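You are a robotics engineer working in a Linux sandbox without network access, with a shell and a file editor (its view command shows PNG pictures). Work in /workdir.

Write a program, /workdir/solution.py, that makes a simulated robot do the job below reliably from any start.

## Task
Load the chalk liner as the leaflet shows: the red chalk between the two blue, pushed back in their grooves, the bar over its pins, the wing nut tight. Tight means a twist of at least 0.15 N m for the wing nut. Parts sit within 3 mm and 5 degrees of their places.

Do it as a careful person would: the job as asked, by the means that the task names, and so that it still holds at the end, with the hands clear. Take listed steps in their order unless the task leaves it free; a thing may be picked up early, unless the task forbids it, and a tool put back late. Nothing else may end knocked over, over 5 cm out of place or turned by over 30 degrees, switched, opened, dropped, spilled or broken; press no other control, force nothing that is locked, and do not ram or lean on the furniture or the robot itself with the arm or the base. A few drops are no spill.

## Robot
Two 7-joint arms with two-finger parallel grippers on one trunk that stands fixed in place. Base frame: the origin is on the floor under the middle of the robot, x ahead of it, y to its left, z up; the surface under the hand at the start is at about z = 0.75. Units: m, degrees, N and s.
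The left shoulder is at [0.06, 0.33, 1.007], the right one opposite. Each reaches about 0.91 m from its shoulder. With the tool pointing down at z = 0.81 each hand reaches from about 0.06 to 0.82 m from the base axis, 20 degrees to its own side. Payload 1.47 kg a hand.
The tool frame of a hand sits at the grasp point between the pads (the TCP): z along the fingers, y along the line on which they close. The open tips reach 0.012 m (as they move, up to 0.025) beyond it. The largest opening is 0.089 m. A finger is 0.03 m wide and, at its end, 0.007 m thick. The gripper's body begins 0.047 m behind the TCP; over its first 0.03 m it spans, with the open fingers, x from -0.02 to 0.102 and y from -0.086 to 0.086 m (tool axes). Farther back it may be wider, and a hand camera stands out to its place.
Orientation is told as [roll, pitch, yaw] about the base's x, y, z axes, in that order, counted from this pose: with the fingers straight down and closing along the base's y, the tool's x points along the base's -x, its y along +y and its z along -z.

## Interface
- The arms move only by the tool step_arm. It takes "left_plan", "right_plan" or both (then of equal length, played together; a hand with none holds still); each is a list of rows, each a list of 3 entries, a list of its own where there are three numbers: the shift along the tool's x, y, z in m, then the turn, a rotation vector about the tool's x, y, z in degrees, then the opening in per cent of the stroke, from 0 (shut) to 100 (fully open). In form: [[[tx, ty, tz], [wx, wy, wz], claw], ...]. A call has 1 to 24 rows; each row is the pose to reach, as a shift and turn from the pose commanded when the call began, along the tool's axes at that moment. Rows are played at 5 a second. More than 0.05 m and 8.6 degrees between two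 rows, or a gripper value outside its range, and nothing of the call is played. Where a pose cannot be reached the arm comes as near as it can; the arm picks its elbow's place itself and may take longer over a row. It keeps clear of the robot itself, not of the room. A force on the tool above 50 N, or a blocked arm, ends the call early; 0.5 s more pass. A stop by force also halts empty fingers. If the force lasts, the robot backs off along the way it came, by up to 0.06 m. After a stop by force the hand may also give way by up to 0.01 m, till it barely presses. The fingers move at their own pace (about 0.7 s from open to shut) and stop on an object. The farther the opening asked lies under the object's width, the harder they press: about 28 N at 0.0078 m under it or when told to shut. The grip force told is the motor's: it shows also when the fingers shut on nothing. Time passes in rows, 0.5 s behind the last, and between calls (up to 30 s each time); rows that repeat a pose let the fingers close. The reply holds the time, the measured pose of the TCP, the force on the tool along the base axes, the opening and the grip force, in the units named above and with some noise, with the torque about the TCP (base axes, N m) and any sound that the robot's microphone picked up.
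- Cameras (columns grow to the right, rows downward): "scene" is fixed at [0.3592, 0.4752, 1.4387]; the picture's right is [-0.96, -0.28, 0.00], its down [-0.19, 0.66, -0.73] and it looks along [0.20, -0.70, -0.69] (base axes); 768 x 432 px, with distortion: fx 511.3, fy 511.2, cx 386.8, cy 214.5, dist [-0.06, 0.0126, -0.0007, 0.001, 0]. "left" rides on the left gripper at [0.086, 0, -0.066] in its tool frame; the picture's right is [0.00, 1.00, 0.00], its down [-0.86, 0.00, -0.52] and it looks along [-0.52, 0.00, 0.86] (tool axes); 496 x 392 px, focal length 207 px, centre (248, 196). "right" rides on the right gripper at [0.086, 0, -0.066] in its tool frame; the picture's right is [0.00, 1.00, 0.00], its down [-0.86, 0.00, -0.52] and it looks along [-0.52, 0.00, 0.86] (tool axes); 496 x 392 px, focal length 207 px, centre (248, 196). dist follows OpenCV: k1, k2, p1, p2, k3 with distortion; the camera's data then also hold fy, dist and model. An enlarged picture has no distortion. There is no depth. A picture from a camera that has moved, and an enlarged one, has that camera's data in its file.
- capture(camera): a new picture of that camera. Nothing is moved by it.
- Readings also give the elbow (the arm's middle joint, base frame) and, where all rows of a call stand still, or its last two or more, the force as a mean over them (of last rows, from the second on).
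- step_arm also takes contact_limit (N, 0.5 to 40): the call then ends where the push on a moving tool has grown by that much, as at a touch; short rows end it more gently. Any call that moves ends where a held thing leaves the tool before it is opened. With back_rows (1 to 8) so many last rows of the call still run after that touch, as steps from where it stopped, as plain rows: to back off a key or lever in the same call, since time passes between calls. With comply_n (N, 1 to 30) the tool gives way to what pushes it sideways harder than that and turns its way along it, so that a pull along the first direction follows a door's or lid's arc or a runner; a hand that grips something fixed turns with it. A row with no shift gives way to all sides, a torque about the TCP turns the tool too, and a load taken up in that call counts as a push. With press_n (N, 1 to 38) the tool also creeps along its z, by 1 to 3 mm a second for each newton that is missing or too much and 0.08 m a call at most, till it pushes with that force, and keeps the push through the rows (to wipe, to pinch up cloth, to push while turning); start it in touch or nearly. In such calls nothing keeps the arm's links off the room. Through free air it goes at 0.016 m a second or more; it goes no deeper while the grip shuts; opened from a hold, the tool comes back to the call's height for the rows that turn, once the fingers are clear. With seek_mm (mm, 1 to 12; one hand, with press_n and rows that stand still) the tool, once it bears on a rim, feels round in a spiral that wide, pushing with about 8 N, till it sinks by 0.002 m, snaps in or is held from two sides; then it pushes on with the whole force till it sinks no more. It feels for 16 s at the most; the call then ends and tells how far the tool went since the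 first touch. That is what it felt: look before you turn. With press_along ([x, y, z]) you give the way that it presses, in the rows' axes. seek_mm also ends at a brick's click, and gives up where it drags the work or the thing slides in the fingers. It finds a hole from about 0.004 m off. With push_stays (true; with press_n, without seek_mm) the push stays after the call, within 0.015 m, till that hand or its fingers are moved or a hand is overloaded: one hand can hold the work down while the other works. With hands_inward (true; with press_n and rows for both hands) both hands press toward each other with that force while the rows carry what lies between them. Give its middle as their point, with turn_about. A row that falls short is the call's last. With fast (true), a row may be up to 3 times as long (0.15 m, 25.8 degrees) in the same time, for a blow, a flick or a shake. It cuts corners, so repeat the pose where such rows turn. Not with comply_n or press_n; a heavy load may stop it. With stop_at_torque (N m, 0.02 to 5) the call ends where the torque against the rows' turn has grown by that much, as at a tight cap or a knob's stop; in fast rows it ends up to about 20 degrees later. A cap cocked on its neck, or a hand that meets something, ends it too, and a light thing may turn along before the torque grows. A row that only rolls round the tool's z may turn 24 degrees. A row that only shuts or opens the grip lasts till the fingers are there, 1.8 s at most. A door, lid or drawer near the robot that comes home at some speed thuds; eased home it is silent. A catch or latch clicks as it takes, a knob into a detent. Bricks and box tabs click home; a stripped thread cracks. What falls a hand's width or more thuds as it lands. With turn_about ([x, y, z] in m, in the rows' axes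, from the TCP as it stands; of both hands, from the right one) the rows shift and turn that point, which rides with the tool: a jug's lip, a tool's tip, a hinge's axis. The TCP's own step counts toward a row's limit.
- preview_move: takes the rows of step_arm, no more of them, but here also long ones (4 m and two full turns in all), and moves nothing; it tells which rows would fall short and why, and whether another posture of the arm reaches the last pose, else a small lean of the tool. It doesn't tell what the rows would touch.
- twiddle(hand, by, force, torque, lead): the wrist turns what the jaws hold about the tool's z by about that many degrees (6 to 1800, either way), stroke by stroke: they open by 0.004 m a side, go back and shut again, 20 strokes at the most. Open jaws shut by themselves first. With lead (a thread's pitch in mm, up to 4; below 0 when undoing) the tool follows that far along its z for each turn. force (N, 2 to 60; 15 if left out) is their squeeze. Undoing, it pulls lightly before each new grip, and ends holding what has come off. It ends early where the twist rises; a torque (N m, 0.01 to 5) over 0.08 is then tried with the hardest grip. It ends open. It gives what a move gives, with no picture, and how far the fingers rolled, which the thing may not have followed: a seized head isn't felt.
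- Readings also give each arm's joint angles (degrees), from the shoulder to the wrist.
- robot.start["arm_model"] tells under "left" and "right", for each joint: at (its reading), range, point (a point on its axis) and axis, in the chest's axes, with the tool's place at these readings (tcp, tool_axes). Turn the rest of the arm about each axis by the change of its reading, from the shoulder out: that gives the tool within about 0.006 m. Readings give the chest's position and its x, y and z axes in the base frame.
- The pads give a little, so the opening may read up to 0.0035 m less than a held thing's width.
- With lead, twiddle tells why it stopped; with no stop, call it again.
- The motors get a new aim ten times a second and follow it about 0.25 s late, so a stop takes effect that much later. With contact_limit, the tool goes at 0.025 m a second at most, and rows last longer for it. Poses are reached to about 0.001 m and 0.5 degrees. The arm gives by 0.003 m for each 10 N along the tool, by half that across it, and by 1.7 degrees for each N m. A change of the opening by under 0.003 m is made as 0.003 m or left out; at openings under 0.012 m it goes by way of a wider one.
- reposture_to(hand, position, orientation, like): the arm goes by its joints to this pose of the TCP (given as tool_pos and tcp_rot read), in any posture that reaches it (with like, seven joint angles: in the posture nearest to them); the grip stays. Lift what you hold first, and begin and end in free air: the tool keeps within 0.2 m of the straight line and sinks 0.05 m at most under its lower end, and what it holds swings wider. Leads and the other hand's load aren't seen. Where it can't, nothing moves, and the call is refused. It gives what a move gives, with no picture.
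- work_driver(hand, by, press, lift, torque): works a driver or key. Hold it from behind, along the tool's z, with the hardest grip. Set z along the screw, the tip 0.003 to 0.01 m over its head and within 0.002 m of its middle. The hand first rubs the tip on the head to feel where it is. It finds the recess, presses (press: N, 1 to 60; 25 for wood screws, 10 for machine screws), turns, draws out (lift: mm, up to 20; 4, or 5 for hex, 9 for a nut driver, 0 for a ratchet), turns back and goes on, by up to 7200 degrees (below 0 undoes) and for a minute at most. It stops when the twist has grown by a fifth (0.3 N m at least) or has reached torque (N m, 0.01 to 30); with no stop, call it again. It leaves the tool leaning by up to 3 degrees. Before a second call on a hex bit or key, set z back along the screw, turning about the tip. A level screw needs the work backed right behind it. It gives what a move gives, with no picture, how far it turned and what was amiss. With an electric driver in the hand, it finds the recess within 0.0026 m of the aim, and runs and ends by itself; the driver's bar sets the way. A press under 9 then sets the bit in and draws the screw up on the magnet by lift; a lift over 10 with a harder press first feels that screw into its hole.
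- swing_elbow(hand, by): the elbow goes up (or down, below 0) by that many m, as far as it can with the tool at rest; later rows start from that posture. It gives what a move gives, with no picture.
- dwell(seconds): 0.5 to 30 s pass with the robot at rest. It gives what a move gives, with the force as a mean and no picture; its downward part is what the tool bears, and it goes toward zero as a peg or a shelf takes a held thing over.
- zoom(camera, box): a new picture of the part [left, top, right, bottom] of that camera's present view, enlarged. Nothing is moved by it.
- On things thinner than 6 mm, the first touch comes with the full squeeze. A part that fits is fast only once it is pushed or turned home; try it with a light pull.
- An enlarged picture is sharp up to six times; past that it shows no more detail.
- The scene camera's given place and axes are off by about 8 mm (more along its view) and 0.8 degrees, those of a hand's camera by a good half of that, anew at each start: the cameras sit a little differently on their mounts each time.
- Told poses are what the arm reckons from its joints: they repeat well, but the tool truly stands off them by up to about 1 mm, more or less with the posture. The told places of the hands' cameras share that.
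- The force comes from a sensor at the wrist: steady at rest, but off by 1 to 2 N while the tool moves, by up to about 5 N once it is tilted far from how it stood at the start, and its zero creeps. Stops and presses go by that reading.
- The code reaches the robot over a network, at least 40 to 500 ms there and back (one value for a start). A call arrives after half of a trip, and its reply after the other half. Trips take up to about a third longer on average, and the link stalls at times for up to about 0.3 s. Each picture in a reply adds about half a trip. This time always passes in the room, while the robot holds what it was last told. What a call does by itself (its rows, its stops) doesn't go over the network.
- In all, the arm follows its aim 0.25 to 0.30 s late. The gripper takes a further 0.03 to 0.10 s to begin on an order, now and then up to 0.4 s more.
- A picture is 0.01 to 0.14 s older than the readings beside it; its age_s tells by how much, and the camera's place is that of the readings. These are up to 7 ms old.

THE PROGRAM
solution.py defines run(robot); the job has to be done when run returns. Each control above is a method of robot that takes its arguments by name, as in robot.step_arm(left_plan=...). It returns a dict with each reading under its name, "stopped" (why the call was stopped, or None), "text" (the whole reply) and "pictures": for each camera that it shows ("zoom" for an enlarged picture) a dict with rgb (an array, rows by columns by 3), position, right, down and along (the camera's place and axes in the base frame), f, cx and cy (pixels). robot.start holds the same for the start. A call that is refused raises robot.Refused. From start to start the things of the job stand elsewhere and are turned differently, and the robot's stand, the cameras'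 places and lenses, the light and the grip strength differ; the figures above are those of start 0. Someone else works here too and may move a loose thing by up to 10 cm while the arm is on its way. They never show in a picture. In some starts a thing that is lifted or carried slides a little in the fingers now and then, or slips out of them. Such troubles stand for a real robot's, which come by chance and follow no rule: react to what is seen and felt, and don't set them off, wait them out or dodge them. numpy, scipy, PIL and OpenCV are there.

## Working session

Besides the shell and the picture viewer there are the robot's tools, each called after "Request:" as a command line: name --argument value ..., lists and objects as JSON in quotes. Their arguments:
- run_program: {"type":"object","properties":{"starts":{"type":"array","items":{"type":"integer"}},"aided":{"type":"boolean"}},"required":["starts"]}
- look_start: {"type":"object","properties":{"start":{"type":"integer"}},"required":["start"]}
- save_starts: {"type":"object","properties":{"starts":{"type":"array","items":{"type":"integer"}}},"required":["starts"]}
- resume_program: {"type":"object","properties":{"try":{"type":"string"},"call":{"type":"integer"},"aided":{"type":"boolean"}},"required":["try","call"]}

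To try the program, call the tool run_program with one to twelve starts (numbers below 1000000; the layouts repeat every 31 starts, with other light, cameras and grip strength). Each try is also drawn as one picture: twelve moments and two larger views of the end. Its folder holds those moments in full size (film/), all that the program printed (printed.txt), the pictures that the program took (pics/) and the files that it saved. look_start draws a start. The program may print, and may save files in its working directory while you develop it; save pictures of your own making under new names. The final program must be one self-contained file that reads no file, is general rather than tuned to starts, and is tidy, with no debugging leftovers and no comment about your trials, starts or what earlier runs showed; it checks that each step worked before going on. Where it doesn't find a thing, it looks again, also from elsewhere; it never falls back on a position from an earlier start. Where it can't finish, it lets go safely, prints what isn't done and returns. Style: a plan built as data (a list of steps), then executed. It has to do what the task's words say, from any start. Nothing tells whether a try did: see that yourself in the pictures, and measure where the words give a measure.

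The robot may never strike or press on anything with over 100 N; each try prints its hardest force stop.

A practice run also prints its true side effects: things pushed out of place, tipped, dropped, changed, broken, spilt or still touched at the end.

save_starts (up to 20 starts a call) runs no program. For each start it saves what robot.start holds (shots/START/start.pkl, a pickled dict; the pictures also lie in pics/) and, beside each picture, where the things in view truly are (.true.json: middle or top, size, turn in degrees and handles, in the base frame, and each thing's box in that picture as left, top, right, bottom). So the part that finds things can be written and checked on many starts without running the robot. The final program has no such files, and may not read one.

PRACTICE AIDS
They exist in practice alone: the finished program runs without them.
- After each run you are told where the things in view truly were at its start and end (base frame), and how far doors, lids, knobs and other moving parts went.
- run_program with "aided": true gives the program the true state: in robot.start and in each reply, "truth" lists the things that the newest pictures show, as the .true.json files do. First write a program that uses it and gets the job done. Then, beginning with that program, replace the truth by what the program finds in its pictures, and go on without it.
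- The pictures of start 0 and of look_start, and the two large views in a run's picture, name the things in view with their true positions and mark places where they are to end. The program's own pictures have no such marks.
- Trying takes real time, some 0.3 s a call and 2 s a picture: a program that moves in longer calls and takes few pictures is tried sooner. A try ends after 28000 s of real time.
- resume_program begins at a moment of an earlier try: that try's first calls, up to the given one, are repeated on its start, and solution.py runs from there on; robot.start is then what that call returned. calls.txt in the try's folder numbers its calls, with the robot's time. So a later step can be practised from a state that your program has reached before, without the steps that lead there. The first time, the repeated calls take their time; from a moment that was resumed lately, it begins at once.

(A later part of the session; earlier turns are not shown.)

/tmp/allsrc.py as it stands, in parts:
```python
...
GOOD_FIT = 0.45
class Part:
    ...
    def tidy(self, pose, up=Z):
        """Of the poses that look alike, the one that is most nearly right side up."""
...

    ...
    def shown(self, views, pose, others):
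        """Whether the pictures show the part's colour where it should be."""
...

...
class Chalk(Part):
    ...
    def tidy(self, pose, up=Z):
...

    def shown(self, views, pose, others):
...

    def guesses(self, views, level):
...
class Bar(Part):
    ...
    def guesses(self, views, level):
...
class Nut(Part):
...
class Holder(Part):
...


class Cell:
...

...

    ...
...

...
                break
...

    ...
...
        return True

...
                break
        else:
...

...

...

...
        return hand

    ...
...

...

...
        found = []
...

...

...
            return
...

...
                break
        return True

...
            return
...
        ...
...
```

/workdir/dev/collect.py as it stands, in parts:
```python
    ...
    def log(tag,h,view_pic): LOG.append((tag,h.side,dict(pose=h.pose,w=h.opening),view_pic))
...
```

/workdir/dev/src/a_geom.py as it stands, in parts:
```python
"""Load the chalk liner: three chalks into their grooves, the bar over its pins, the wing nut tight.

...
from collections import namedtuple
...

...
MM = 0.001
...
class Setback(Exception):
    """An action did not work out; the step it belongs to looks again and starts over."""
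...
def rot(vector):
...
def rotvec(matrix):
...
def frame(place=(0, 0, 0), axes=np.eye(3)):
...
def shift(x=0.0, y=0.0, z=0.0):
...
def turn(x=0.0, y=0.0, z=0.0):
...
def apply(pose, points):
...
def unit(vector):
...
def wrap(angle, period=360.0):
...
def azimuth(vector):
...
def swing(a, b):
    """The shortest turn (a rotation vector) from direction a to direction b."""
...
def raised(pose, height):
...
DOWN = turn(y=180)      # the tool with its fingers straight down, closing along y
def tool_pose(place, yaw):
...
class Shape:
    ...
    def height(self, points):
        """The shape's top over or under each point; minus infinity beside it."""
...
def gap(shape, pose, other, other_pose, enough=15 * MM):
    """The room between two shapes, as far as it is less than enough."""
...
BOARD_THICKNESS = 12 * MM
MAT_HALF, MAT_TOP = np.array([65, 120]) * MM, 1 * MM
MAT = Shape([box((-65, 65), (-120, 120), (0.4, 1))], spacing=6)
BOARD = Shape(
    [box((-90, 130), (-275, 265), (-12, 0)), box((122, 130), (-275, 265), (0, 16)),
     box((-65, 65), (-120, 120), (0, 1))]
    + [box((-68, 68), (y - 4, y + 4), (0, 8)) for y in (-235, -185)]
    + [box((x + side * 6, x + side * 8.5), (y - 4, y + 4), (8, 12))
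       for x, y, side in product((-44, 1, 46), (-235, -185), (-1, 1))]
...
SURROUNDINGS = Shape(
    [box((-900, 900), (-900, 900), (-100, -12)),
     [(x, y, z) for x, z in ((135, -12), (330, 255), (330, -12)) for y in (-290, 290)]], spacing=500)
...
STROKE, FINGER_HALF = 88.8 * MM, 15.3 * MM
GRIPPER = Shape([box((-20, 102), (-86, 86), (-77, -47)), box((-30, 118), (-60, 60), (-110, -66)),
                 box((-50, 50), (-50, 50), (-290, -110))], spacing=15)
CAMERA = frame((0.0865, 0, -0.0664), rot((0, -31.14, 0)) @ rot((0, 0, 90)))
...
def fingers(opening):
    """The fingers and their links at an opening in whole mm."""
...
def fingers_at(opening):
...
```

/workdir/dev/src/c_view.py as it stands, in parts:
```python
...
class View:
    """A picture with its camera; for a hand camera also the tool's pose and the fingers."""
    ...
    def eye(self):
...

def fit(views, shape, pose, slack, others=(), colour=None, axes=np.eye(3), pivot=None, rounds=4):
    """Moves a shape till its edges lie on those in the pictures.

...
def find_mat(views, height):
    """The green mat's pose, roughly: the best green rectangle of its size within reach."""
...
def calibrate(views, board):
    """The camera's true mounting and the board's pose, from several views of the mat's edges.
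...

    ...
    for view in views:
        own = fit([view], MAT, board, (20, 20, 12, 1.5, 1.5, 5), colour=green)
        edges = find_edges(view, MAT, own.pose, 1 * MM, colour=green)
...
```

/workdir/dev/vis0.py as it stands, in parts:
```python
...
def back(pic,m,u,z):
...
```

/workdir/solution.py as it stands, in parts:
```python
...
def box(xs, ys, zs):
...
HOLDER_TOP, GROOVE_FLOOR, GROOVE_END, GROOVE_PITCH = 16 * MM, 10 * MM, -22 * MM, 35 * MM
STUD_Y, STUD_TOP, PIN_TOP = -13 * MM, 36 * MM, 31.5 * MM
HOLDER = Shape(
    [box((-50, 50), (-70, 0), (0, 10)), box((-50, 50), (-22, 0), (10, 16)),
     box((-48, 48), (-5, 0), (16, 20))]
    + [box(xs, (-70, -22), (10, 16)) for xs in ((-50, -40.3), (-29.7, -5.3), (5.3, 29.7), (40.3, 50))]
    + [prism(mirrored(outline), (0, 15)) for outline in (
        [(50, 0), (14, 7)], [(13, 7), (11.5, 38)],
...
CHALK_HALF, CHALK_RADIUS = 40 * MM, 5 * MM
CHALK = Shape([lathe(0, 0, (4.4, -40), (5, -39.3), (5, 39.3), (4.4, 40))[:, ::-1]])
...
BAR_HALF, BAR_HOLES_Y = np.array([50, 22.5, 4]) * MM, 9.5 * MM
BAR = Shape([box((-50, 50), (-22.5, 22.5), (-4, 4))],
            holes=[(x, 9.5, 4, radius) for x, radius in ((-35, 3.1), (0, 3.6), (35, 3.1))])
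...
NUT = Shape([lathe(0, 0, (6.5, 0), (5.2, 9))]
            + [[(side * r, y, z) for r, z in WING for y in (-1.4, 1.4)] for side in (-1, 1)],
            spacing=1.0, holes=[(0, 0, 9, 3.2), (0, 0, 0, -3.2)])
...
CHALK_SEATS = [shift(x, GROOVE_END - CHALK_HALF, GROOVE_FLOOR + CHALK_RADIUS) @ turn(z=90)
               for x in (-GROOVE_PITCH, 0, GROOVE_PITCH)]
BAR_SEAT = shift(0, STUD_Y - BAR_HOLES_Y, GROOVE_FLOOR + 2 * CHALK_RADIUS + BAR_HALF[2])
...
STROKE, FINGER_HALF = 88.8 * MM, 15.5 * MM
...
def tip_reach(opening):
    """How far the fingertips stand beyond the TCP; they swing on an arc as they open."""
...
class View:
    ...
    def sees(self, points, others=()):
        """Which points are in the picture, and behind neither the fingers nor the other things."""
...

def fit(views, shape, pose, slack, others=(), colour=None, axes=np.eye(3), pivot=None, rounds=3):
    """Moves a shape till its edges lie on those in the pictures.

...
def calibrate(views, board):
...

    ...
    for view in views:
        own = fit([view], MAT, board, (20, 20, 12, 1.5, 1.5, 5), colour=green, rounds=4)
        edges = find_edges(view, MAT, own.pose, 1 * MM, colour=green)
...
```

```bash
cd /workdir; cat > dev/src/b_hand.py <<'E'


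# --------------------------------------------------------------------------------- motion

class Hand:
    """One arm: its last readings, moves to poses in the base frame, and its camera."""

    def __init__(self, robot, side):
        self.robot, self.side = robot, side
        self.sense = 1 if side == "right" else -1
        model = robot.start["arm_model"][side]
        points = np.array(model["point"])
        self.shoulder = points[0] + robot.start["chest position"]
        self.length = norm(points[3] - points[1]) + norm(points[4] - points[3])
        wrist = np.array(model["tool_axes"]) @ (np.array(model["tcp"]) - points[5])
        self.wrist_aside, self.wrist_back = norm(wrist[:2]), wrist[2]
        self.mount = np.eye(4)      # the camera's true pose in its told frame
        self.read(robot.start)
        self.asked = min(self.opening, STROKE)

    def read(self, reply):
        def reading(name):
            return reply[f"{self.side}_{name}"]
        axes = Rotation.from_euler("xyz", reading("tcp_rot"), degrees=True).as_matrix()
        self.pose = frame(reading("tool_pos"), axes) @ DOWN
        self.force = np.array(reply.get(f"{self.side}_mean force", reading("contact_force")))
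        self.moment = np.array(reading("moment"))
        self.opening, self.squeeze = reading("width"), reading("gripper_force")
        self.wrist = self.sense * reading("joint angles")[6]
        self.stopped = reply.get("stopped")

    @property
    def place(self):
        return self.pose[:3, 3]

    @property
    def holding(self):
        return self.squeeze > 6 and self.opening > max(self.asked + 0.5 * MM, 1.2 * MM)

    def spare_reach(self, pose):
        """How much farther the arm could stretch at this pose of the tool."""
        way = pose[:3, :3].T @ (pose[:3, 3] - self.shoulder) - self.wrist_back * Z
        return self.length - np.hypot(norm(way[:2]) - self.wrist_aside, way[2])

    def wrist_at(self, pose):
        """Roughly the last joint's angle at this pose; it grows with a turn about the tool's z."""
        outward = unit((pose[:3, 3] - self.shoulder) * (1, 1, 0))
        return -azimuth(pose[:3, :3].T @ rot(swing(-Z, pose[:3, 2])) @ outward)

    def can(self, pose):
        """Whether the arm takes this pose with ease, and with its wrist well above the tool."""
        way = pose[:3, 3] - self.shoulder
        return (self.spare_reach(pose) > 7 * MM and norm(way[:2]) > 0.25
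                and abs(self.wrist_at(pose)) < 160 and unit(way[:2]) @ pose[:2, 2] < 0.72)

    def drawn_in(self, pose, spare=15 * MM):
        """The pose, brought toward the shoulder as far as it lies out of reach."""
        for _ in range(100):
            if self.spare_reach(pose) >= spare:
                break
            pose = frame(5 * MM * unit((self.shoulder - pose[:3, 3]) * (1, 1, 0))) @ pose
        return pose

    def play(self, rows, **options):
        """Plays rows of (shift, turn) in the tool's axes; tells why it stopped early, if it did."""
        claw = float(np.clip(100 * self.asked / STROKE, 0, 100))
        plan = [[[float(v) for v in way], [float(v) for v in angle], claw] for way, angle in rows]
        try:
            self.read(self.robot.step_arm(**{f"{self.side}_plan": plan}, **options))
        except self.robot.Refused as refusal:
            raise Setback(f"a move was refused: {refusal}") from refusal
        return self.stopped

    def rest(self, rows=3, **options):
        return self.play([(np.zeros(3), np.zeros(3))] * rows, **options)

    def jaws(self, opening):
        self.asked = opening
        self.rest(1)

    def spin(self, angle, step=20.0, **options):
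        """Rolls the tool about its own z, which is clockwise from above when it points down."""
        count = int(np.ceil(abs(angle) / step))
        return self.play([(np.zeros(3), Z * angle * (k + 1) / count) for k in range(count)], **options)

    def route(self, start, goal, step, wrist=None):
        """Poses on the straight way, rolling the way round that keeps the wrist inside its range."""
        lean = swing(start[:3, 2], goal[:3, 2])
        roll = rotvec((rot(lean) @ start[:3, :3]).T @ goal[:3, :3])[2]
        way = goal[:3, 3] - start[:3, 3]

        def on_the_way(t, roll):
            return frame(start[:3, 3] + way * t, rot(lean * t) @ start[:3, :3] @ rot(Z * roll * t))

        wrist = self.wrist_at(start) if wrist is None else wrist
        wrist += wrap(self.wrist_at(on_the_way(1, 0)) - self.wrist_at(start))
        if abs(roll) > 10 or abs(wrist + roll) > 200:
            roll += 360 * round((self.wrist_at(goal) - wrist - roll) / 360)
        count = int(max(1, np.ceil(norm(way) / step), np.ceil(np.hypot(norm(lean), roll) / 8)))
        return [on_the_way(k / count, roll) for k in range(1, count + 1)]

    def move(self, goal, step=0.04, **options):
        poses = self.route(self.pose, goal, step, self.wrist)
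        for part in np.array_split(poses, int(np.ceil(len(poses) / 22))):
            if self.play([(pose[:3, 3], rotvec(pose)) for pose in inv(self.pose) @ part], **options):
                break
        return self.stopped

    def off(self, goal):
        """The distance and the angle between the tool and a pose."""
        return norm(goal[:3, 3] - self.place), norm(rotvec(inv(self.pose) @ goal))

    def go(self, goal, within=2 * MM, step=0.04):
        """A move through free air that has to arrive."""
        for attempt in range(3):
            if self.move(goal, step):
                raise Setback(f"the {self.side} hand was stopped: {self.stopped}")
            distance, angle = self.off(goal)
            if distance < within * (1 + attempt) and angle < within / MM + attempt:
                return
        if distance > 4 * MM or angle > 3:
            raise Setback(f"the {self.side} hand falls short of its pose")

    def feel(self, goal, force, step=3 * MM):
        """Moves slowly toward a pose; tells whether it was stopped on the way."""
        return bool(self.move(goal, step, contact_limit=force))

    def picture(self):
        return self._view(self.robot.capture(camera=self.side)["pictures"][self.side])

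    def close_up(self, points):
        """An enlarged picture that just holds these points."""
        whole = self.robot.start["pictures"][self.side]
        size = np.array(whole["rgb"].shape[1::-1], float)
        seen = apply(inv(self.pose @ CAMERA @ self.mount), points)
        pixels = seen[:, :2] / seen[:, 2:].clip(min=0.01) * whole["f"] + (whole["cx"], whole["cy"])
        low, high = pixels.min(axis=0).clip(0, size), pixels.max(axis=0).clip(0, size)
        half = size / 2 * np.clip(((high - low) / size).max(), 1 / 5.5, 1)
        middle = ((low + high) / 2).clip(half, size - half)
        corners = [int(round(v)) for v in (*(middle - half), *(middle + half))]
        return self._view(self.robot.zoom(camera=self.side, box=corners)["pictures"]["zoom"])

    def _view(self, picture):
        return View(picture, self.mount, self.opening)
E
cat > dev/src/e_cell.py <<'E'


# --------------------------------------------------------------- the workplace and its things

TABLE_ABOUT = 0.75
LOOKING_HEIGHT, OVERVIEW_HEIGHT = 0.10, 0.19
# How far a fit may move a thing: three shifts (mm) and three turns (degrees).
RESTING, TUMBLED = (5, 5, 0.3, 1.5, 1.5, 5), (5, 5, 7, 14, 14, 5)


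def around(shape, pose, margin):
    """Points that enclose a shape with a margin."""
    return np.vstack([apply(pose, shape.points) + margin * way for way in (X, -X, Y, -Y)])


class Cell:
    """The two hands, what is known of the things, and the ways to look at them and move among them."""

    def __init__(self, robot):
        self.robot = robot
        self.right, self.left = self.hands = Hand(robot, "right"), Hand(robot, "left")
        self.board = None
        self.holder, self.bar, self.nut = Holder("holder"), Bar("bar"), Nut("wing nut", brass)
        self.chalks = [Chalk("blue chalk", blue), Chalk("red chalk", red), Chalk("blue chalk", blue)]
        self.parts = [self.holder, *self.chalks, self.bar, self.nut]
        self.parked = set()
        self.load = None            # what is carried: (hand, part, its pose in the tool's frame)

    def things(self, *but):
        return [(BOARD, self.board)] + [(part.shape, part.pose) for part in self.parts
                                        if part.pose is not None and part not in but]

    def level(self, part, points, share=100):
        """The height of what may lie under this part at these points; with none, the board's."""
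        if points is None:
            return self.board[2, 3]
        above = self.parts[[type(other) for other in self.parts].index(type(part)):]
        heights = [shape.height(apply(inv(pose), points)) + pose[2, 3] for shape, pose in self.things(*above)]
        return max(np.percentile(np.max(heights, axis=0).clip(min=0), share, method="lower"),
                   self.board[2, 3] - BOARD_THICKNESS)

    def room(self, tool, opening, *but):
        """The least room around the hand at this pose; the gripper's body has to keep farther off."""
        least = np.inf
        for shape, pose in [(SURROUNDINGS, self.board), *self.things(*but)]:
            least = min(least, gap(fingers_at(opening), tool, shape, pose),
                        gap(GRIPPER, tool, shape, pose, 25 * MM) - 6 * MM)
            if least < 0:
                break
        return least

    # ---- moving about

    def passable(self, hand, start, goal):
        """Whether the straight way between two poses is within reach and clear of everything."""
        carried = self.load[1:2] if self.load else ()
        for tool in hand.route(start, goal, 0.02)[::-2]:
            if hand.spare_reach(tool) < 2 * MM or self.room(tool, max(hand.asked, hand.opening), *carried) < 7 * MM:
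                return False
            if carried and any(gap(carried[0].shape, tool @ self.load[2], shape, pose) < 4 * MM
                               for shape, pose in self.things(*carried)):
                return False
        return True

    def travel(self, hand, goal, within=2 * MM):
        """Brings a hand to a pose over the things, on the lowest way that is clear."""
        for other in self.hands:
            if other is not hand:
                self.park(other)
        self.parked.discard(hand)
        lowest = self.board[2, 3] + (0.052 if self.load else 0.075)
        for lift, inward in product(np.arange(0, 0.16, 0.012), (0, 0.06)):
            ends = [raised(end, max(0, lowest + lift - end[2, 3])) for end in (hand.pose, goal)]
            vias = [hand.drawn_in(end, inward) for end in ends] if inward else []
            way = [ends[0], *vias, ends[1]]
            if all(self.passable(hand, a, b) for a, b in zip(way, way[1:])):
                break
        else:
            way = [hand.drawn_in(raised(end, max(0, lowest + 0.1 - end[2, 3]))) for end in (hand.pose, goal)]
        step = 0.02 if self.load else 0.04
        for pose in way:
            if max(hand.off(pose)[0], norm(goal - pose)) > MM and min(hand.off(pose)[0], norm(goal - pose)) > MM:
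                hand.go(pose, 8 * MM, step)
        hand.go(goal, within, step)

    def park(self, hand):
        """Takes a hand up and aside, out of the other one's way."""
        if hand not in self.parked:
            rest = tool_pose(hand.shoulder + (0.3, -0.12 * hand.sense, 0), -90 * hand.sense)
            if hand.place[2] < TABLE_ABOUT + 0.15:
                hand.go(raised(hand.pose, 0.05), 10 * MM)
                hand.go(hand.drawn_in(raised(hand.pose, 0.06), 0.05), 10 * MM)
            hand.go(rest, 10 * MM)
            self.parked.add(hand)

    def viewpoint(self, hand, target, height):
        """A pose from which the hand's camera looks down on a point, and how poor it is."""
        options = []
        for yaw in range(0, 360, 20):
            wish = tool_pose(target + height * Z, yaw) @ shift(x=-0.45 * height)
            tool = hand.drawn_in(wish)
            x, y, z = apply(inv(tool @ CAMERA), target)
            if hand.can(tool) and self.room(tool, STROKE) > 10 * MM:
                options.append((abs(hand.wrist_at(tool) - hand.wrist) / 200 + norm(tool - wish) / 0.04
                                + 4 * max(0, abs(x / z) - 0.5) + 8 * max(0, abs(y / z + 0.3) - 0.35), tool))
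        return min(options, key=lambda option: option[0], default=(np.inf, None))

    def look_at(self, target, height):
        """Brings the handiest camera over a point; gives its hand."""
        options = [(*self.viewpoint(hand, target, height), hand) for hand in self.hands]
        _, tool, hand = min(options, key=lambda option: option[0] + 1.5 * (option[2] in self.parked))
        if tool is None:
            raise Setback("no camera can be brought there")
        hand.asked = STROKE
        self.travel(hand, tool, 10 * MM)
        return hand

    # ---- finding things

    def possible(self, part, pose):
        """Whether the part could lie there: not on the leaflet, and not where its twin is."""
        place = apply(pose, part.shape.middle)
        x, y, _ = apply(inv(self.board), place)
        twins = [other for other in self.parts
                 if other is not part and other.name == part.name and other.pose is not None]
        return (-0.35 < x < BOARD.high[0] and abs(y) < 0.42
                and all(norm((other.place - place)[:2]) > 8 * MM for other in twins))

    def fit(self, part, views, pose, slack):
        """The part's fit near a pose; it may turn out to lie higher or aslant."""
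        others = self.things(part)
        found = fit(views, part.shape, pose, slack, others, part.colour)
        if 0.25 < found.score < 0.6 and part is not self.holder:
            tumbled = fit(views, part.shape, found.pose, TUMBLED, others, part.colour)
            found = tumbled if tumbled.score > found.score + 0.1 else found
        if found.count < 25 or not part.shown(views, found.pose, others) or not self.possible(part, found.pose):
            return found._replace(score=0.0)
        return found._replace(pose=part.tidy(found.pose))

    def candidates(self, part, views):
        """Fits of the part anywhere in the pictures, the best first."""
        groups = (group for group in part.guesses(views, partial(self.level, part)) if self.possible(part, group[0]))
        found = []
        for group in islice(groups, 5):
            slack = (*RESTING[:5], 16 if len(group) > 2 else 5)
            found.append(max((self.fit(part, views, pose, slack) for pose in group), key=lambda one: one.score))
        return sorted(found, key=lambda one: -one.score)

    def still_there(self, part, view, slack=RESTING):
        """Brings the part's pose up to date if the picture shows it about where it was."""
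        found = self.fit(part, [view], part.pose, slack)
        if found.score > GOOD_FIT:
            part.pose = found.pose
        return found.score > GOOD_FIT

    def follow_board(self, view):
        """Keeps up with the board, which lies loose on the table."""
        found = fit([view], MAT, self.board, (6, 6, 0.1, 0.1, 0.1, 2), self.things()[1:], green)
        if found.count < 40:
            return
        if found.score < GOOD_FIT:
            rough = find_mat([view], self.board[2, 3] + MAT_TOP)
            found = fit([view], MAT, rough.pose, (15, 15, 0.1, 0.1, 0.1, 4), self.things()[1:], green)
        if found.score > GOOD_FIT and found.count >= 40 and norm(found.pose - self.board) > 0.015 \
                or found.score > GOOD_FIT and norm((found.pose - self.board)[:2, 3]) > 2 * MM:
            self.board = shift(*found.pose[:2, 3], self.board[2, 3]) @ turn(z=azimuth(found.pose[:3, 0]))

    def confirm(self, part):
        """Takes a close look where the part is thought to be; tells whether it was found there."""
        for _ in range(2):
            aim = part.place
            hand = self.look_at(aim, LOOKING_HEIGHT)
            view = hand.close_up(around(part.shape, part.pose, 18 * MM))
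            found = [self.fit(part, [view], part.pose, RESTING)]
            if found[0].score < 0.6:
                found += self.candidates(part, [view])[:1]
            best = max(found, key=lambda one: one.score)
            if best.score < GOOD_FIT:
                return False
            part.pose = best.pose
            if norm(part.place - aim) < 12 * MM:
                break
        return True

    def locate(self, part):
        """Finds a part: where it was last seen, else around there, else all over the workplace."""
        last = [] if part.pose is None else [part.place]
        if last and self.confirm(part):
            return
        spots = apply(self.board, [(x, y, 0) for x in (0.02, -0.17) for y in (-0.2, 0, 0.2)])
        spots = sorted(spots, key=lambda spot: norm(spot - (last or [self.board[:3, 3]])[0]))
        for spot in [*last, *spots]:
            part.pose = None
            view = self.look_at(spot, OVERVIEW_HEIGHT).picture()
            self.follow_board(view)
            for found in self.candidates(part, [view])[:2]:
                part.pose = found.pose
                if found.score > 0.3 and self.confirm(part):
                    return
        part.pose = None
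        raise Setback(f"the {part.name} is nowhere to be seen")
E
python3 - <<'E'
p='/workdir/dev/src/a_geom.py'; s=open(p).read()
s=s.replace("from functools import lru_cache\nfrom itertools import product","from functools import lru_cache, partial\nfrom itertools import islice, product")
open(p,'w').write(s)
p='/workdir/dev/src/c_view.py'; s=open(p).read()
s=s.replace("pivot=None, rounds=3):","pivot=None, rounds=4):").replace("colour=green, rounds=4)","colour=green)")
open(p,'w').write(s)
E
cat > dev/t_find.py <<'E'
import sys; sys.path.insert(0,'dev')
from lib import *
class R: pass
for s in (0,14,21):
    L,T,b=pickle.load(open(f'runs/014_start{s}/log.pkl','rb'))
    r=R(); r.start=pickle.load(open(f'shots/{s}/start.pkl','rb')); cell=Cell(r)
    for side in ('right','left'):
        vs=[View(p,None,r['w']) for t,sd,r,p in L if sd==side and t.startswith('cal')][:4]
        mount,cell.board,err=calibrate(vs,find_mat(vs[:2],0.763).pose)
        for p in cell.parts: p.pose=None
        for part in cell.parts:
            t0=time.time(); c=cell.candidates(part,vs)
            if c: part.pose=c[0].pose
            print(s,side,part.name,[round(f.score,2) for f in c],(apply(inv(cell.board),part.place)*1000).round(1) if c else None,rotvec(part.pose).round() if c else '',round(time.time()-t0,1))
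E
python3 dev/t_find.py
```

```text
0 right holder [0.76, 0.76, 0.76, 0.76, 0.76] [ 0.2 17.  19.6] [ 0.  0. -0.] 5.0
0 right blue chalk [0.84, 0.82, 0.67, 0.66, 0.63] [   0.7 -209.9   13.1] [ 0. -0. 90.] 0.4
0 right red chalk [0.79, 0.61, 0.61] [ -44.4 -210.1   13.1] [ 0. -0. 90.] 0.3
0 right blue chalk [0.82, 0.63, 0.6, 0.0] [  45.7 -210.    13. ] [ 1. -1. 90.] 0.4
0 right bar [0.84, 0.84, 0.84, 0.84, 0.2] [ -4.8 195.4  11.9] [-0.  0. -0.] 5.3
0 right wing nut [0.61, 0.61, 0.61] [ 90.1 195.1   8.7] [-0.  0. 90.] 10.1
0 left holder [0.72, 0.72, 0.72, 0.72, 0.72] [ 0.1 17.  19.6] [ 0.  0. -0.] 4.5
0 left blue chalk [0.82, 0.82, 0.77, 0.77, 0.67] [   0.9 -210.2   13.2] [ 0. -0. 90.] 0.4
0 left red chalk [0.77, 0.62, 0.58] [ -44.4 -210.1   13.1] [ 0. -0. 89.] 0.3
0 left blue chalk [0.78, 0.77, 0.77, 0.0] [  45.8 -209.6   14. ] [ 0. -0. 90.] 0.4
0 left bar [0.79, 0.79, 0.79, 0.79, 0.19] [ -4.9 195.5  11.9] [-0. -0. -0.] 5.0
0 left wing nut [0.57, 0.57] [ 90.3 195.5   8.8] [-0.  0. 89.] 6.0
14 right holder [0.74, 0.74, 0.74, 0.74, 0.74] [-0.  16.8 19.7] [ 0.  0. -0.] 4.8
14 right blue chalk [0.85, 0.82, 0.82, 0.67, 0.67] [   0.6 -210.3   13.1] [ 0. -0. 90.] 0.6
14 right red chalk [0.77, 0.76, 0.59] [ -44.7 -210.6   13.1] [-0.  0. 90.] 0.3
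14 right blue chalk [0.82, 0.82, 0.0, 0.0, 0.0] [  45.9 -210.5   12.8] [ 0. -0. 90.] 0.6
14 right bar [0.83, 0.83, 0.83, 0.83, 0.13] [ -4.8 195.5  11.9] [-0.  0. -0.] 5.4
14 right wing nut [0.48, 0.48, 0.48, 0.21] [100.2 183.3   6.4] [78. 55. 55.] 9.4
14 left holder [0.71, 0.71, 0.71, 0.71, 0.71] [-0.  17.  19.7] [ 0. -0. -0.] 4.4
14 left blue chalk [0.76, 0.74, 0.64, 0.62] [   1.3 -211.    12.9] [ 0. -0. 91.] 0.4
14 left red chalk [0.66, 0.65, 0.0] [ -44.1 -217.3   13. ] [ 1. -1. 91.] 0.3
14 left blue chalk [0.74, 0.62, 0.0] [  46.5 -214.2   13.2] [ 4. -4. 94.] 0.4
14 left bar [0.8, 0.8, 0.79, 0.79, 0.27] [ -5.1 195.2  12.1] [-0.  0.  0.] 5.2
14 left wing nut [0.55, 0.55, 0.55, 0.18, 0.13] [100.1 183.4   6.5] [78. 54. 55.] 14.3
21 right holder [0.73, 0.73, 0.73, 0.73, 0.73] [ 0.1 17.  19.6] [ 0.  0. -0.] 5.0
21 right blue chalk [0.81, 0.76, 0.75, 0.62, 0.61] [   0.8 -210.4   13.2] [ 0. -0. 90.] 0.4
21 right red chalk [0.77, 0.67, 0.64] [ -44.5 -210.7   13.2] [ 0. -0. 90.] 0.3
21 right blue chalk [0.8, 0.76, 0.75, 0.0, 0.0] [  45.8 -209.3   14.4] [ 0. -0. 90.] 0.6
21 right bar [0.8, 0.8, 0.8, 0.8, 0.14] [ -5.  195.7  11.8] [-0. -0.  0.] 5.7
21 right wing nut [0.51, 0.51] [ 90.4 195.7   8.7] [-1.  0. 90.] 6.0
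21 left holder [0.73, 0.73, 0.73, 0.73, 0.49] [ 0.2 17.1 19.7] [ 0.  0. -0.] 4.7
21 left blue chalk [0.79, 0.72, 0.69, 0.65] [   1.4 -210.4   12.9] [ 0. -0. 90.] 0.5
21 left red chalk [0.74, 0.59, 0.0] [ -43.8 -209.5   13. ] [ 0. -0. 90.] 0.4
21 left blue chalk [0.72, 0.69, 0.0, 0.0] [  47.7 -215.9   11.7] [ 3. -3. 93.] 0.5
21 left bar [0.84, 0.84, 0.84, 0.84, 0.84] [ -4.9 195.2  11.9] [-1.  0.  0.] 5.2
21 left wing nut [0.7, 0.7, 0.7] [ 90.3 195.2   8.6] [-0. -0. 90.] 9.2
```

```bash
cd /workdir; cat > dev/src/f_handle.py <<'E'


# ------------------------------------------------------------------- picking up, putting down

# tool: the pose in which the part is taken; held: the part's pose in the tool's frame after that.
Grip = namedtuple("Grip", "cost tool held hold opening")
HOVER = 30 * MM
NUT_LEAN = 22       # a nut let go at this angle from upright falls onto its foot


def grips(part, pose):
    """Ways to take the part as it lies, the best first; whether they are free is not yet known."""
    found = []
    for hold, side in product(part.holds, (1, -1)):
        point, line = apply(pose, hold.point), side * pose[:3, :3] @ hold.line
        if abs(line[2]) > 0.35:
            continue
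        across = unit(line * (1, 1, 0))
        upright = frame(axes=np.c_[np.cross(across, -Z), across, -Z])
        for tilt, lean in product((0, 12, -12, 24, -24, 36, -36), (0, 5, -5, 10, -10)):
            axes = upright @ turn(x=lean) @ turn(y=tilt)
            squared = frame(point, rot(swing(line, axes[:3, 1]))) @ frame(-point) @ pose
            for aside, (rank, depth) in product((0, 6, -6, 10.5, -10.5, 12, -12), enumerate(hold.depths)):
                tool = frame(point) @ axes @ shift(-aside * MM, 0, depth * MM - tip_reach(hold.width))
                held = part.tidy(inv(tool) @ squared, -Z)
                cost = (hold.cost + abs(tilt) / 12 + abs(lean) / 7 + 0.4 * rank + 0.03 * abs(aside)
                        + 0.4 * (abs(aside) > 11) + (apply(held, part.shape.middle)[0] < -15 * MM))
                found.append(Grip(cost, tool, held, hold, hold.width + 13 * MM))
    return sorted(found, key=lambda grip: grip.cost)


def plan(cell, part, pose, goals, suits=None):
    """The best (hand, grip, goal) that takes the part from this pose to one of the goals, or None."""
    def within_reach(hand, tool):
        return hand.can(tool) and hand.can(raised(tool, HOVER))

    def free(tool, opening):
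        return all(cell.room(raised(tool, height), opening, part) > 0.7 * MM + height / 8
                   for height in (0, 8 * MM, HOVER))

    hands = sorted(cell.hands, key=lambda hand: hand in cell.parked)
    for grip in grips(part, pose):
        able = [hand for hand in hands if within_reach(hand, grip.tool)] if not suits or suits(grip) else []
        ways = [(hand, goal) for hand in able for goal in goals if within_reach(hand, goal @ inv(grip.held))]
        if ways and free(grip.tool, grip.opening):
            for hand, goal in ways:
                if free(goal @ inv(grip.held), grip.opening):
                    return hand, grip, goal
    return None


def lay_bys(cell, part, rests):
    """Poses in which the part could be put down on the free table in front of the board."""
    poses = []
    for y, yaw, rest in product((0.06, -0.03, 0.15), range(0, 360, 30), rests):
        pose = cell.board @ shift(-0.16, y) @ turn(z=yaw) @ rest @ frame(-part.shape.middle)
        pose = raised(pose, cell.board[2, 3] - BOARD_THICKNESS - apply(pose, part.shape.points)[:, 2].min())
        if all(gap(part.shape, pose, *thing) > 12 * MM for thing in cell.things(part)):
            poses.append(pose)
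    return poses


def pick(cell, part, hand, grip):
    """Takes the part and lifts it, looking once more from above it and once before shutting."""
    hand.asked = grip.opening
    cell.travel(hand, raised(grip.tool, HOVER))
    before = part.pose
    if not cell.still_there(part, hand.close_up(around(part.shape, part.pose, 10 * MM))):
        raise Setback(f"the {part.name} is no longer where it was")
    was, now = (apply(pose, grip.hold.point) for pose in (before, part.pose))
    tool = frame(now) @ turn(z=rotvec(part.pose @ inv(before))[2]) @ frame(-was) @ grip.tool
    if cell.room(tool, grip.opening, part) < 0:
        raise Setback(f"there is no room beside the {part.name}")
    hand.go(raised(tool, 14 * MM), 0.7 * MM)
    if hand.feel(tool, 3) and hand.place[2] > tool[2, 3] + 1.5 * MM:
        raise Setback(f"the fingers met something on their way to the {part.name}")
    if not cell.still_there(part, hand.close_up(around(part.shape, part.pose, 10 * MM))) \
            or norm(apply(part.pose, grip.hold.point) - now) > 3 * MM:
        raise Setback(f"the {part.name} has moved")
    hand.jaws(max(0, grip.hold.width - (6 if grip.hold is Nut.tips else 3.5) * MM))
    if not hand.holding or not -4 * MM < hand.opening - grip.hold.width < 1.5 * MM:
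        hand.jaws(grip.opening)
        raise Setback(f"the fingers did not shut on the {part.name}")
    cell.load = Load(hand, part, inv(hand.pose) @ tool @ inv(grip.tool) @ grip.tool @ grip.held, grip)
    if hand.feel(raised(hand.pose, 15 * MM), 6, step=4 * MM):
        raise Setback(f"the {part.name} does not come up")
    check_load(cell)


def check_load(cell, view=None):
    """Makes sure that the part is still in the fingers, and measures how it sits there."""
    hand, part, held, grip = cell.load
    part.pose = hand.pose @ held
    if not hand.holding:
        raise Setback(f"the {part.name} has left the fingers")
    view = view or hand.close_up(around(part.shape, part.pose, 8 * MM))
    found = max((fit([view], part.shape, view.tool @ held, slack, (), part.colour, view.tool[:3, :3], grip.hold.point)
                 for slack in ((3, 1.5, 2, 1.5, 3, 1.5), (9, 1.5, 6, 3, 20, 3))),
                key=lambda one: one.score)
    if found.score < 0.35:
        raise Setback(f"the {part.name} sits oddly in the fingers")
    cell.load = cell.load._replace(held=part.tidy(inv(view.tool) @ found.pose, -Z))
    part.pose = hand.pose @ cell.load.held


def let_go(cell):
    """Opens the fingers and takes the hand up off the part."""
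    hand, part, held, grip = cell.load
    part.pose, cell.load = part.tidy(hand.pose @ held), None
    hand.jaws(grip.opening)
    hand.go(raised(hand.pose, HOVER), 4 * MM, step=10 * MM)


def put_down(cell, goal):
    """Sets what is carried down on the table."""
    hand, part = cell.load[:2]
    cell.travel(hand, raised(goal, 20 * MM) @ inv(cell.load.held))
    check_load(cell)
    tool = hand.pose
    bottom = apply(tool @ cell.load.held, part.shape.points)[:, 2].min()
    hand.feel(raised(tool, cell.board[2, 3] - BOARD_THICKNESS - bottom - 2 * MM), 2.5, step=2.5 * MM)
    let_go(cell)


def drag(cell, part):
    """Draws a part that cannot be taken toward the robot, under the shut fingertips."""
    top = np.r_[part.place[:2], apply(part.pose, part.shape.points)[:, 2].max()]
    for tilt, yaw, hand in product((0, 15, 30, 42), (90, -90), cell.hands):
        tool = frame(top) @ cell.board @ frame(-cell.board[:3, 3]) @ turn(y=-tilt) @ turn(z=yaw) @ DOWN
        tool = frame(top) @ frame(axes=tool[:3, :3]) @ shift(z=-tip_reach(0))
        if hand.can(raised(tool, HOVER)) and hand.can(tool) and cell.room(raised(tool, 3 * MM), 0, part) > MM:
            hand.asked = 0
            cell.travel(hand, raised(tool, HOVER))
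            hand.feel(raised(tool, -8 * MM), 3)
            way = hand.pose[:3, :3].T @ cell.board[:3, 0] * -35 * MM
            hand.play([(way * k / 10, np.zeros(3)) for k in range(1, 11)], press_n=3,
                      press_along=[float(v) for v in -hand.pose[2, :3]])
            hand.go(raised(hand.pose, HOVER), 5 * MM)
            return
    raise Setback(f"the {part.name} lies where no hand can take it")


def fetch(cell, part, seat, suits):
    """Takes the part with a grip that suits its seat on the holder; gives the seat, turned to match.

    Where no hand has such a grip, the part first goes to the table in front of the board, and a nut
    that lies on its side is stood up there.
    """
    def seats():
        return [cell.holder.pose @ seat @ symmetry for symmetry in part.symmetries]

    def with_sequel(poses, goals, suits=None):
        return list(islice((pose for pose in poses if plan(cell, part, pose, goals, suits)), 12))

    for _ in range(5):
        cell.locate(part)
        move = plan(cell, part, part.pose, seats(), suits)
        if move:
            pick(cell, part, *move[:2])
            return inv(cell.holder.pose) @ move[2]
        as_it_lies = frame(axes=rot(Z * -azimuth(part.pose[:3, 0])) @ part.pose[:3, :3])
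        if part is cell.nut and part.pose[2, 2] < 0.7:
            standing = lay_bys(cell, part, [turn(x=lean) for lean in (NUT_LEAN, -NUT_LEAN)])
            move = plan(cell, part, part.pose, standing, tips_only)
            move = move or plan(cell, part, part.pose, with_sequel(lay_bys(cell, part, [as_it_lies]), standing, tips_only))
        else:
            move = plan(cell, part, part.pose, with_sequel(lay_bys(cell, part, [np.eye(4)]), seats(), suits))
        if move:
            pick(cell, part, *move[:2])
            put_down(cell, move[2])
        else:
            drag(cell, part)
    raise Setback(f"the {part.name} could not be taken so as to fit")


def tips_only(grip):
    return grip.hold is Nut.tips and grip.cost < 3.5
E
python3 - <<'E'
p='/workdir/dev/src/e_cell.py'; s=open(p).read()
s=s.replace('''

def around(''','''Load = namedtuple("Load", "hand part held grip")


def around(''',1)
s=s.replace("        self.load = None            # what is carried: (hand, part, its pose in the tool's frame)\n","        self.load = None\n")
s=s.replace("tool @ self.load[2]","tool @ self.load.held")
open(p,'w').write(s)
p='/workdir/dev/src/f_handle.py'; s=open(p).read()
s=s.replace("inv(hand.pose) @ tool @ inv(grip.tool) @ grip.tool @ grip.held","grip.held")
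s=s.replace('''        tool = frame(top) @ cell.board @ frame(-cell.board[:3, 3]) @ turn(y=-tilt) @ turn(z=yaw) @ DOWN
        tool = frame(top) @ frame(axes=tool[:3, :3]) @ shift(z=-tip_reach(0))
''','''        tool = frame(top, cell.board[:3, :3]) @ turn(y=-tilt) @ turn(z=yaw) @ DOWN @ shift(z=-tip_reach(0))
''')
open(p,'w').write(s)
E
cat > dev/src/g_steps.py <<'E'


# ------------------------------------------------------------------------------ the steps

def find_board(cell):
    """The board's rough pose, from the first pictures or else from pictures taken for it."""
    pictures = cell.robot.start["pictures"]
    views = [View(pictures["scene"])] + [View(pictures[hand.side], None, hand.opening) for hand in cell.hands]
    found = find_mat(views, TABLE_ABOUT + BOARD_THICKNESS + MAT_TOP)
    for hand in cell.hands:
        if found.score < 0.25:
            hand.go(tool_pose((0.5, -0.15 * hand.sense, 1.05), -90 * hand.sense), 10 * MM)
            views.append(hand.picture())
            cell.parked.discard(hand)
            cell.park(hand)
            found = find_mat(views, TABLE_ABOUT + BOARD_THICKNESS + MAT_TOP)
    if found.score < 0.25:
        raise Setback("the board with its green mat is nowhere to be seen")
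    cell.board = found.pose


def prepare(cell, side):
    """Calibrates a hand: its camera on the mat's edges, its height by a touch on the table."""
    hand = getattr(cell, side)
    hand.mount, hand.asked = np.eye(4), STROKE
    over = cell.board[:3, 3] + (-0.03, 0, 0.17)
    first = tool_pose(over, azimuth(over - hand.shoulder) - 40 * hand.sense)
    cell.travel(hand, hand.drawn_in(first), 10 * MM)
    views = []
    for quarter in range(4):
        if quarter:
            hand.spin(90 * hand.sense)
        hand.rest(2)
        views.append(hand.picture())
    rough = find_mat(views, cell.board[2, 3] + MAT_TOP)
    if rough.score < 0.25:
        raise Setback("the mat is not under the hand")
    cell.board, hand.asked = rough.pose, 0

    spot = apply(cell.board, (-0.15, 0, 0))
    spot[2] = TABLE_ABOUT + tip_reach(0)
    touch = tool_pose(spot, azimuth(spot - hand.shoulder) + 90 * hand.sense)
    cell.travel(hand, raised(touch, 0.03))
    touched = hand.feel(raised(touch, -0.03), 2.5)
    top = hand.place[2] - tip_reach(0) + BOARD_THICKNESS
    hand.go(raised(hand.pose, 0.05), 10 * MM)
    if not touched:
        raise Setback("the table was not felt")

    hand.mount, cell.board, miss = calibrate(views, raised(cell.board, top - cell.board[2, 3]))
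    if miss > 0.5:
        raise Setback("the pictures of the mat do not agree")
    for part in cell.parts:
        if part.pose is None:
            found = cell.candidates(part, views)
            part.pose = found[0].pose if found and found[0].score > 0.4 else None


def on_holder(cell, part, seat):
    """How the part lies off its seat: its shift along the holder's axes and its angle."""
    poses = [part.tidy(inv(cell.holder.pose) @ part.pose) @ symmetry for symmetry in part.symmetries]
    return poses[0][:3, 3] - seat[:3, 3], min(norm(rotvec(inv(seat) @ pose)) for pose in poses)


def head_view(cell, hand):
    """A close picture of the holder's head and what is on it; brings the holder's pose up to date."""
    view = hand.close_up(apply(cell.holder.pose, box((-58, 58), (-108, 14), (5, 32)) * MM))
    if not cell.still_there(cell.holder, view):
        found = cell.candidates(cell.holder, [hand.picture()])
        if not found or found[0].score < GOOD_FIT:
            raise Setback("the holder is no longer where it was")
        cell.holder.pose = found[0].pose
        raise Setback("the holder has moved")
    return view


def aim(cell, pose):
    """Brings what is carried to a pose in the holder's frame, correcting by what the camera sees."""
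    hand = cell.load.hand
    for _ in range(3):
        check_load(cell, head_view(cell, hand) if cell.load.part is not cell.nut else None)
        if cell.load.part is cell.nut:
            head_view(cell, hand)
        tool = cell.holder.pose @ pose @ inv(cell.load.held)
        distance, angle = hand.off(tool)
        if distance < 0.5 * MM and angle < 0.7:
            return
        hand.go(tool, 0.5 * MM, step=5 * MM)
        if distance < 2 * MM and angle < 2:
            return


def lower(cell, pose, force, step):
    """Lowers what is carried to a pose in the holder's frame; tells how far above it that ended."""
    hand = cell.load.hand
    tool = cell.holder.pose @ pose @ inv(cell.load.held)
    hand.feel(raised(hand.pose, tool[2, 3] - hand.place[2]), force, step)
    cell.load.part.pose = hand.pose @ cell.load.held
    return hand.place[2] - tool[2, 3]


def inspect(cell, parts):
    """Looks at the holder from over its head; gives those of the parts that lie where they were thought."""
    hand = cell.look_at(apply(cell.holder.pose, (0, -45 * MM, HOLDER_TOP)), LOOKING_HEIGHT)
    view = head_view(cell, hand)
    return [part for part in parts if cell.still_there(part, view, (4, 4, 1, 3, 3, 4))]


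def push_back(cell, chalk, short):
    """Pushes a chalk along its groove with the side of the shut fingers."""
    seat = cell.holder.pose @ CHALK_SEATS[cell.chalks.index(chalk)]
    for hand, yaw in product(cell.hands, (180, 0)):
        home = (seat @ shift(-CHALK_HALF - FINGER_HALF + 0.8 * MM, 0, tip_reach(0) - 4 * MM) @ turn(z=yaw) @ DOWN)
        start = frame(-seat[:3, 0] * (short + 6 * MM)) @ home
        if hand.can(raised(start, HOVER)) and hand.can(home):
            hand.asked = 0
            cell.travel(hand, raised(start, HOVER))
            if not hand.feel(start, 3):
                hand.feel(home, 8, step=2 * MM)
                chalk.pose = seat
                hand.go(start)
            hand.go(raised(start, HOVER), 5 * MM)
            return
    raise Setback(f"no hand reaches the end of the {chalk.name}")


def chalk_is_in(cell, chalk):
    """Whether the chalk lies right back in its groove; one that lies a little short is pushed back."""
    for _ in range(3):
        if chalk.pose is None or norm(on_holder(cell, chalk, CHALK_SEATS[cell.chalks.index(chalk)])[0]) > 0.03:
            return False
        if not inspect(cell, [chalk]):
            return False
        (aside, along, up), angle = on_holder(cell, chalk, CHALK_SEATS[cell.chalks.index(chalk)])
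        if abs(aside) > 2 * MM or abs(up) > 2 * MM or angle > 3.5 or along > 1.5 * MM:
            return False
        if along > -1.2 * MM:
            return True
        push_back(cell, chalk, -along)
    return False


def seat_chalk(cell, groove):
    """Lays a chalk in its groove a little short of the end, and slides it back."""
    chalk = cell.chalks[groove]
    if cell.holder.pose is None:
        cell.locate(cell.holder)
    if chalk_is_in(cell, chalk):
        return
    seat = fetch(cell, chalk, CHALK_SEATS[groove], lambda grip: grip.cost < 3)
    hand, short = cell.load.hand, shift(y=-5 * MM) @ seat
    cell.travel(hand, cell.holder.pose @ raised(short, 16 * MM) @ inv(cell.load.held))
    aim(cell, raised(short, 9 * MM))
    if lower(cell, raised(short, 0.5 * MM), 2.5, 2 * MM) > 2 * MM:
        raise Setback(f"the {chalk.name} does not go into its groove")
    check_load(cell, head_view(cell, hand))
    along = on_holder(cell, chalk, seat)[0][1]
    hand.feel(frame(cell.holder.pose[:3, 1] * (0.4 * MM - along)) @ hand.pose, 5, step=1.5 * MM)
    let_go(cell)
    if not chalk_is_in(cell, chalk):
        raise Setback(f"the {chalk.name} does not lie in its groove")


def bar_is_on(cell):
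    if cell.bar.pose is None or norm(on_holder(cell, cell.bar, BAR_SEAT)[0]) > 0.03 or not inspect(cell, [cell.bar]):
        return False
    off, angle = on_holder(cell, cell.bar, BAR_SEAT)
    return norm(off[:2]) < 2 * MM and abs(off[2]) < 2 * MM and angle < 3.5


def seat_bar(cell):
    """Lowers the bar over the stud and the pins, its wide side on the chalks."""
    if bar_is_on(cell):
        return
    seat = fetch(cell, cell.bar, BAR_SEAT, lambda grip: grip.cost < 1.5)
    over = raised(seat, STUD_TOP + 4 * MM + BAR_HALF[2] - seat[2, 3])
    cell.travel(cell.load.hand, cell.holder.pose @ raised(over, 4 * MM) @ inv(cell.load.held))
    for _ in range(4):
        aim(cell, over)
        if lower(cell, raised(seat, -1.5 * MM), 3, 2 * MM) < 3.5 * MM:
            break
        cell.load.hand.go(cell.holder.pose @ over @ inv(cell.load.held), step=5 * MM)
    else:
        raise Setback("the bar does not go over its pins")
    let_go(cell)
    if not bar_is_on(cell):
        raise Setback("the bar does not lie flat over its pins")


def check_chalks(cell):
    for chalk in cell.chalks:
        if not chalk_is_in(cell, chalk):
            raise Setback(f"the {chalk.name} is not back in its groove")


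def hands_clear(cell):
    for hand in cell.hands:
        cell.park(hand)


def make_safe(cell):
    """After a setback: sets down what is still held, and takes the hands up off the work."""
    if cell.load and cell.load.hand.holding:
        hand, part = cell.load[:2]
        hand.go(raised(hand.pose, HOVER), 5 * MM, step=10 * MM)
        resting = frame(axes=(hand.pose @ cell.load.held)[:3, :3])
        goals = [goal for goal in lay_bys(cell, part, [resting]) if hand.can(goal @ inv(cell.load.held))]
        goal = min(goals, key=lambda goal: hand.off(goal @ inv(cell.load.held))[1], default=None)
        if goal is not None:
            put_down(cell, goal)
    cell.load = None
    for hand in cell.hands:
        if hand.place[2] < TABLE_ABOUT + 0.1:
            hand.go(raised(hand.pose, HOVER), 5 * MM, step=10 * MM)
E
cat > dev/src/z_plan.py <<'E'


# ------------------------------------------------------------------------------- the plan

Step = namedtuple("Step", "name action arguments attempts")

PLAN = [
    Step("find the board", find_board, (), 2),
    Step("calibrate the left hand", prepare, ("left",), 3),
    Step("calibrate the right hand", prepare, ("right",), 3),
    Step("a blue chalk back in the far groove", seat_chalk, (2,), 8),
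    Step("the red chalk back in the middle groove", seat_chalk, (1,), 8),
    Step("a blue chalk back in the near groove", seat_chalk, (0,), 8),
    Step("the bar over its pins", seat_bar, (), 8),
    Step("the chalks still right back", check_chalks, (), 2),
    Step("the hands clear", hands_clear, (), 2),
]


def attempt(action, *arguments):
    """Carries out an action; tells whether it went through."""
    try:
        action(*arguments)
    except Setback as setback:
        print("  setback:", setback)
        return False
    return True


def run(robot):
    cell = Cell(robot)
    for number, step in enumerate(PLAN):
        for _ in range(step.attempts):
            if attempt(step.action, cell, *step.arguments):
                print("done:", step.name)
                break
            attempt(make_safe, cell)
        else:
            attempt(hands_clear, cell)
            print("NOT DONE:", "; ".join(step.name for step in PLAN[number:]))
            return
E
cat > dev/hooks.py <<'E'


# ======== development hooks ========
import pickle, time, traceback
LOG=[]; NOW=[0.0]; TRUTH=[None]; CELL=[None]
def _p6(p): return ' '.join('%.1f'%v for v in np.r_[p[:3,3]*1000,rotvec(p)])
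def say(*a): print('[%6.1f]'%NOW[0],*a,flush=True)
_read=Hand.read
def read(self,reply):
    _read(self,reply); NOW[0]=reply.get('time',NOW[0])
    if self.stopped: say('STOP',self.side,self.stopped[:110],'at',(self.place*1000).round(1),'F',self.force,'M',self.moment)
Hand.read=read
_view=Hand._view
def view_(self,pic):
    v=_view(self,pic); v.n=len(LOG)
    c=CELL[0]
    LOG.append(dict(t=NOW[0],side=self.side,mount=self.mount,w=self.opening,pic={**{k:pic[k] for k in pic if k!='rgb'},'jpg':cv2.imencode('.jpg',pic['rgb'],[1,96])[1]},fits=[],
        board=c.board,parts=[p.pose for p in c.parts]))
    return v
Hand._view=view_
_cinit=Cell.__init__
def cinit(self,robot): _cinit(self,robot); CELL[0]=self
Cell.__init__=cinit
_NAMES={id(HOLDER):'HOLDER',id(CHALK):'CHALK',id(BAR):'BAR',id(NUT):'NUT',id(MAT):'MAT'}
_fit=fit
def fit(views,shape,pose,slack,*a,**k):
    f=_fit(views,shape,pose,slack,*a,**k)
    if len(views)==1 and hasattr(views[0],'n'): LOG[views[0].n]['fits'].append((_NAMES[id(shape)],pose,tuple(slack),f.pose,f.score,f.count))
    return f
_st=Cell.still_there
def st(self,part,view,*a):
    old=part.pose; r=_st(self,part,view,*a); fs=LOG[view.n]['fits'][-1]
    say('  see',part.name,'#%d'%view.n,r,'score %.2f n %d'%fs[4:6],'moved',((part.pose-old)[:3,3]*1000).round(1),'at',_p6(part.pose)); return r
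Cell.still_there=st
_cf=Cell.confirm
def cf(self,part):
    r=_cf(self,part); say('  confirm',part.name,'#%d'%(len(LOG)-1),r,'best %.2f'%max([f[4] for f in LOG[-1]['fits']] or [0]),_p6(part.pose)); return r
Cell.confirm=cf
_cl=check_load
def check_load(cell,view=None):
    _cl(cell,view); say('  held #%d'%(len(LOG)-1),_p6(cell.load.held),'score',['%.2f'%f[4] for f in LOG[-1]['fits'][-2:]],'w %.1f'%(cell.load.hand.opening*1000))
_pick=pick
def pick(cell,part,hand,grip):
    say('pick',part.name,hand.side,'cost %.2f'%grip.cost,'tool',(grip.tool[:3,3]*1000).round(1),'z',grip.tool[:3,2].round(2),'x',grip.tool[:3,0].round(2),'held',_p6(grip.held)); _pick(cell,part,hand,grip)
_pd=put_down
def put_down(cell,goal):
    t=goal@inv(cell.load.held); say('put_down',_p6(goal),'tool z',t[:3,2].round(2),'x',t[:3,0].round(2),'wrist_at %.0f'%cell.load.hand.wrist_at(t)); _pd(cell,goal)
_dr=drag
def drag(cell,part): say('drag',part.name); _dr(cell,part)
_oh=on_holder
def on_holder(cell,part,seat):
    r=_oh(cell,part,seat)
    if norm(r[0])<0.03: say('  on_holder',part.name,(r[0]*1000).round(2),'%.1f'%r[1])
    return r
_lo=lower
def lower(*a):
    r=_lo(*a); say('  lower ended %.1f above'%(r*1000)); return r
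_pb=push_back
def push_back(cell,chalk,short): say('push_back',chalk.name,short); _pb(cell,chalk,short)
_at=attempt
def attempt(action,*a):
    say('==',action.__name__,a[1:]); return _at(action,*a)
_run=run
def run(robot):
    np.set_printoptions(suppress=True,linewidth=200)
    try: _run(robot)
    except Exception: traceback.print_exc(); print(traceback.format_exc())
    finally: pickle.dump(LOG,open('log.pkl','wb'))
E
cat > dev/build.sh <<'E'
#!/bin/bash
cd /workdir
if [ "$1" = final ]; then cat dev/src/*.py > solution.py; else cat dev/src/*.py dev/hooks.py $1 > solution.py; fi
python3 -c "import solution" && wc -l solution.py
E
chmod +x dev/build.sh; dev/build.sh
```

```text
1517 solution.py
```

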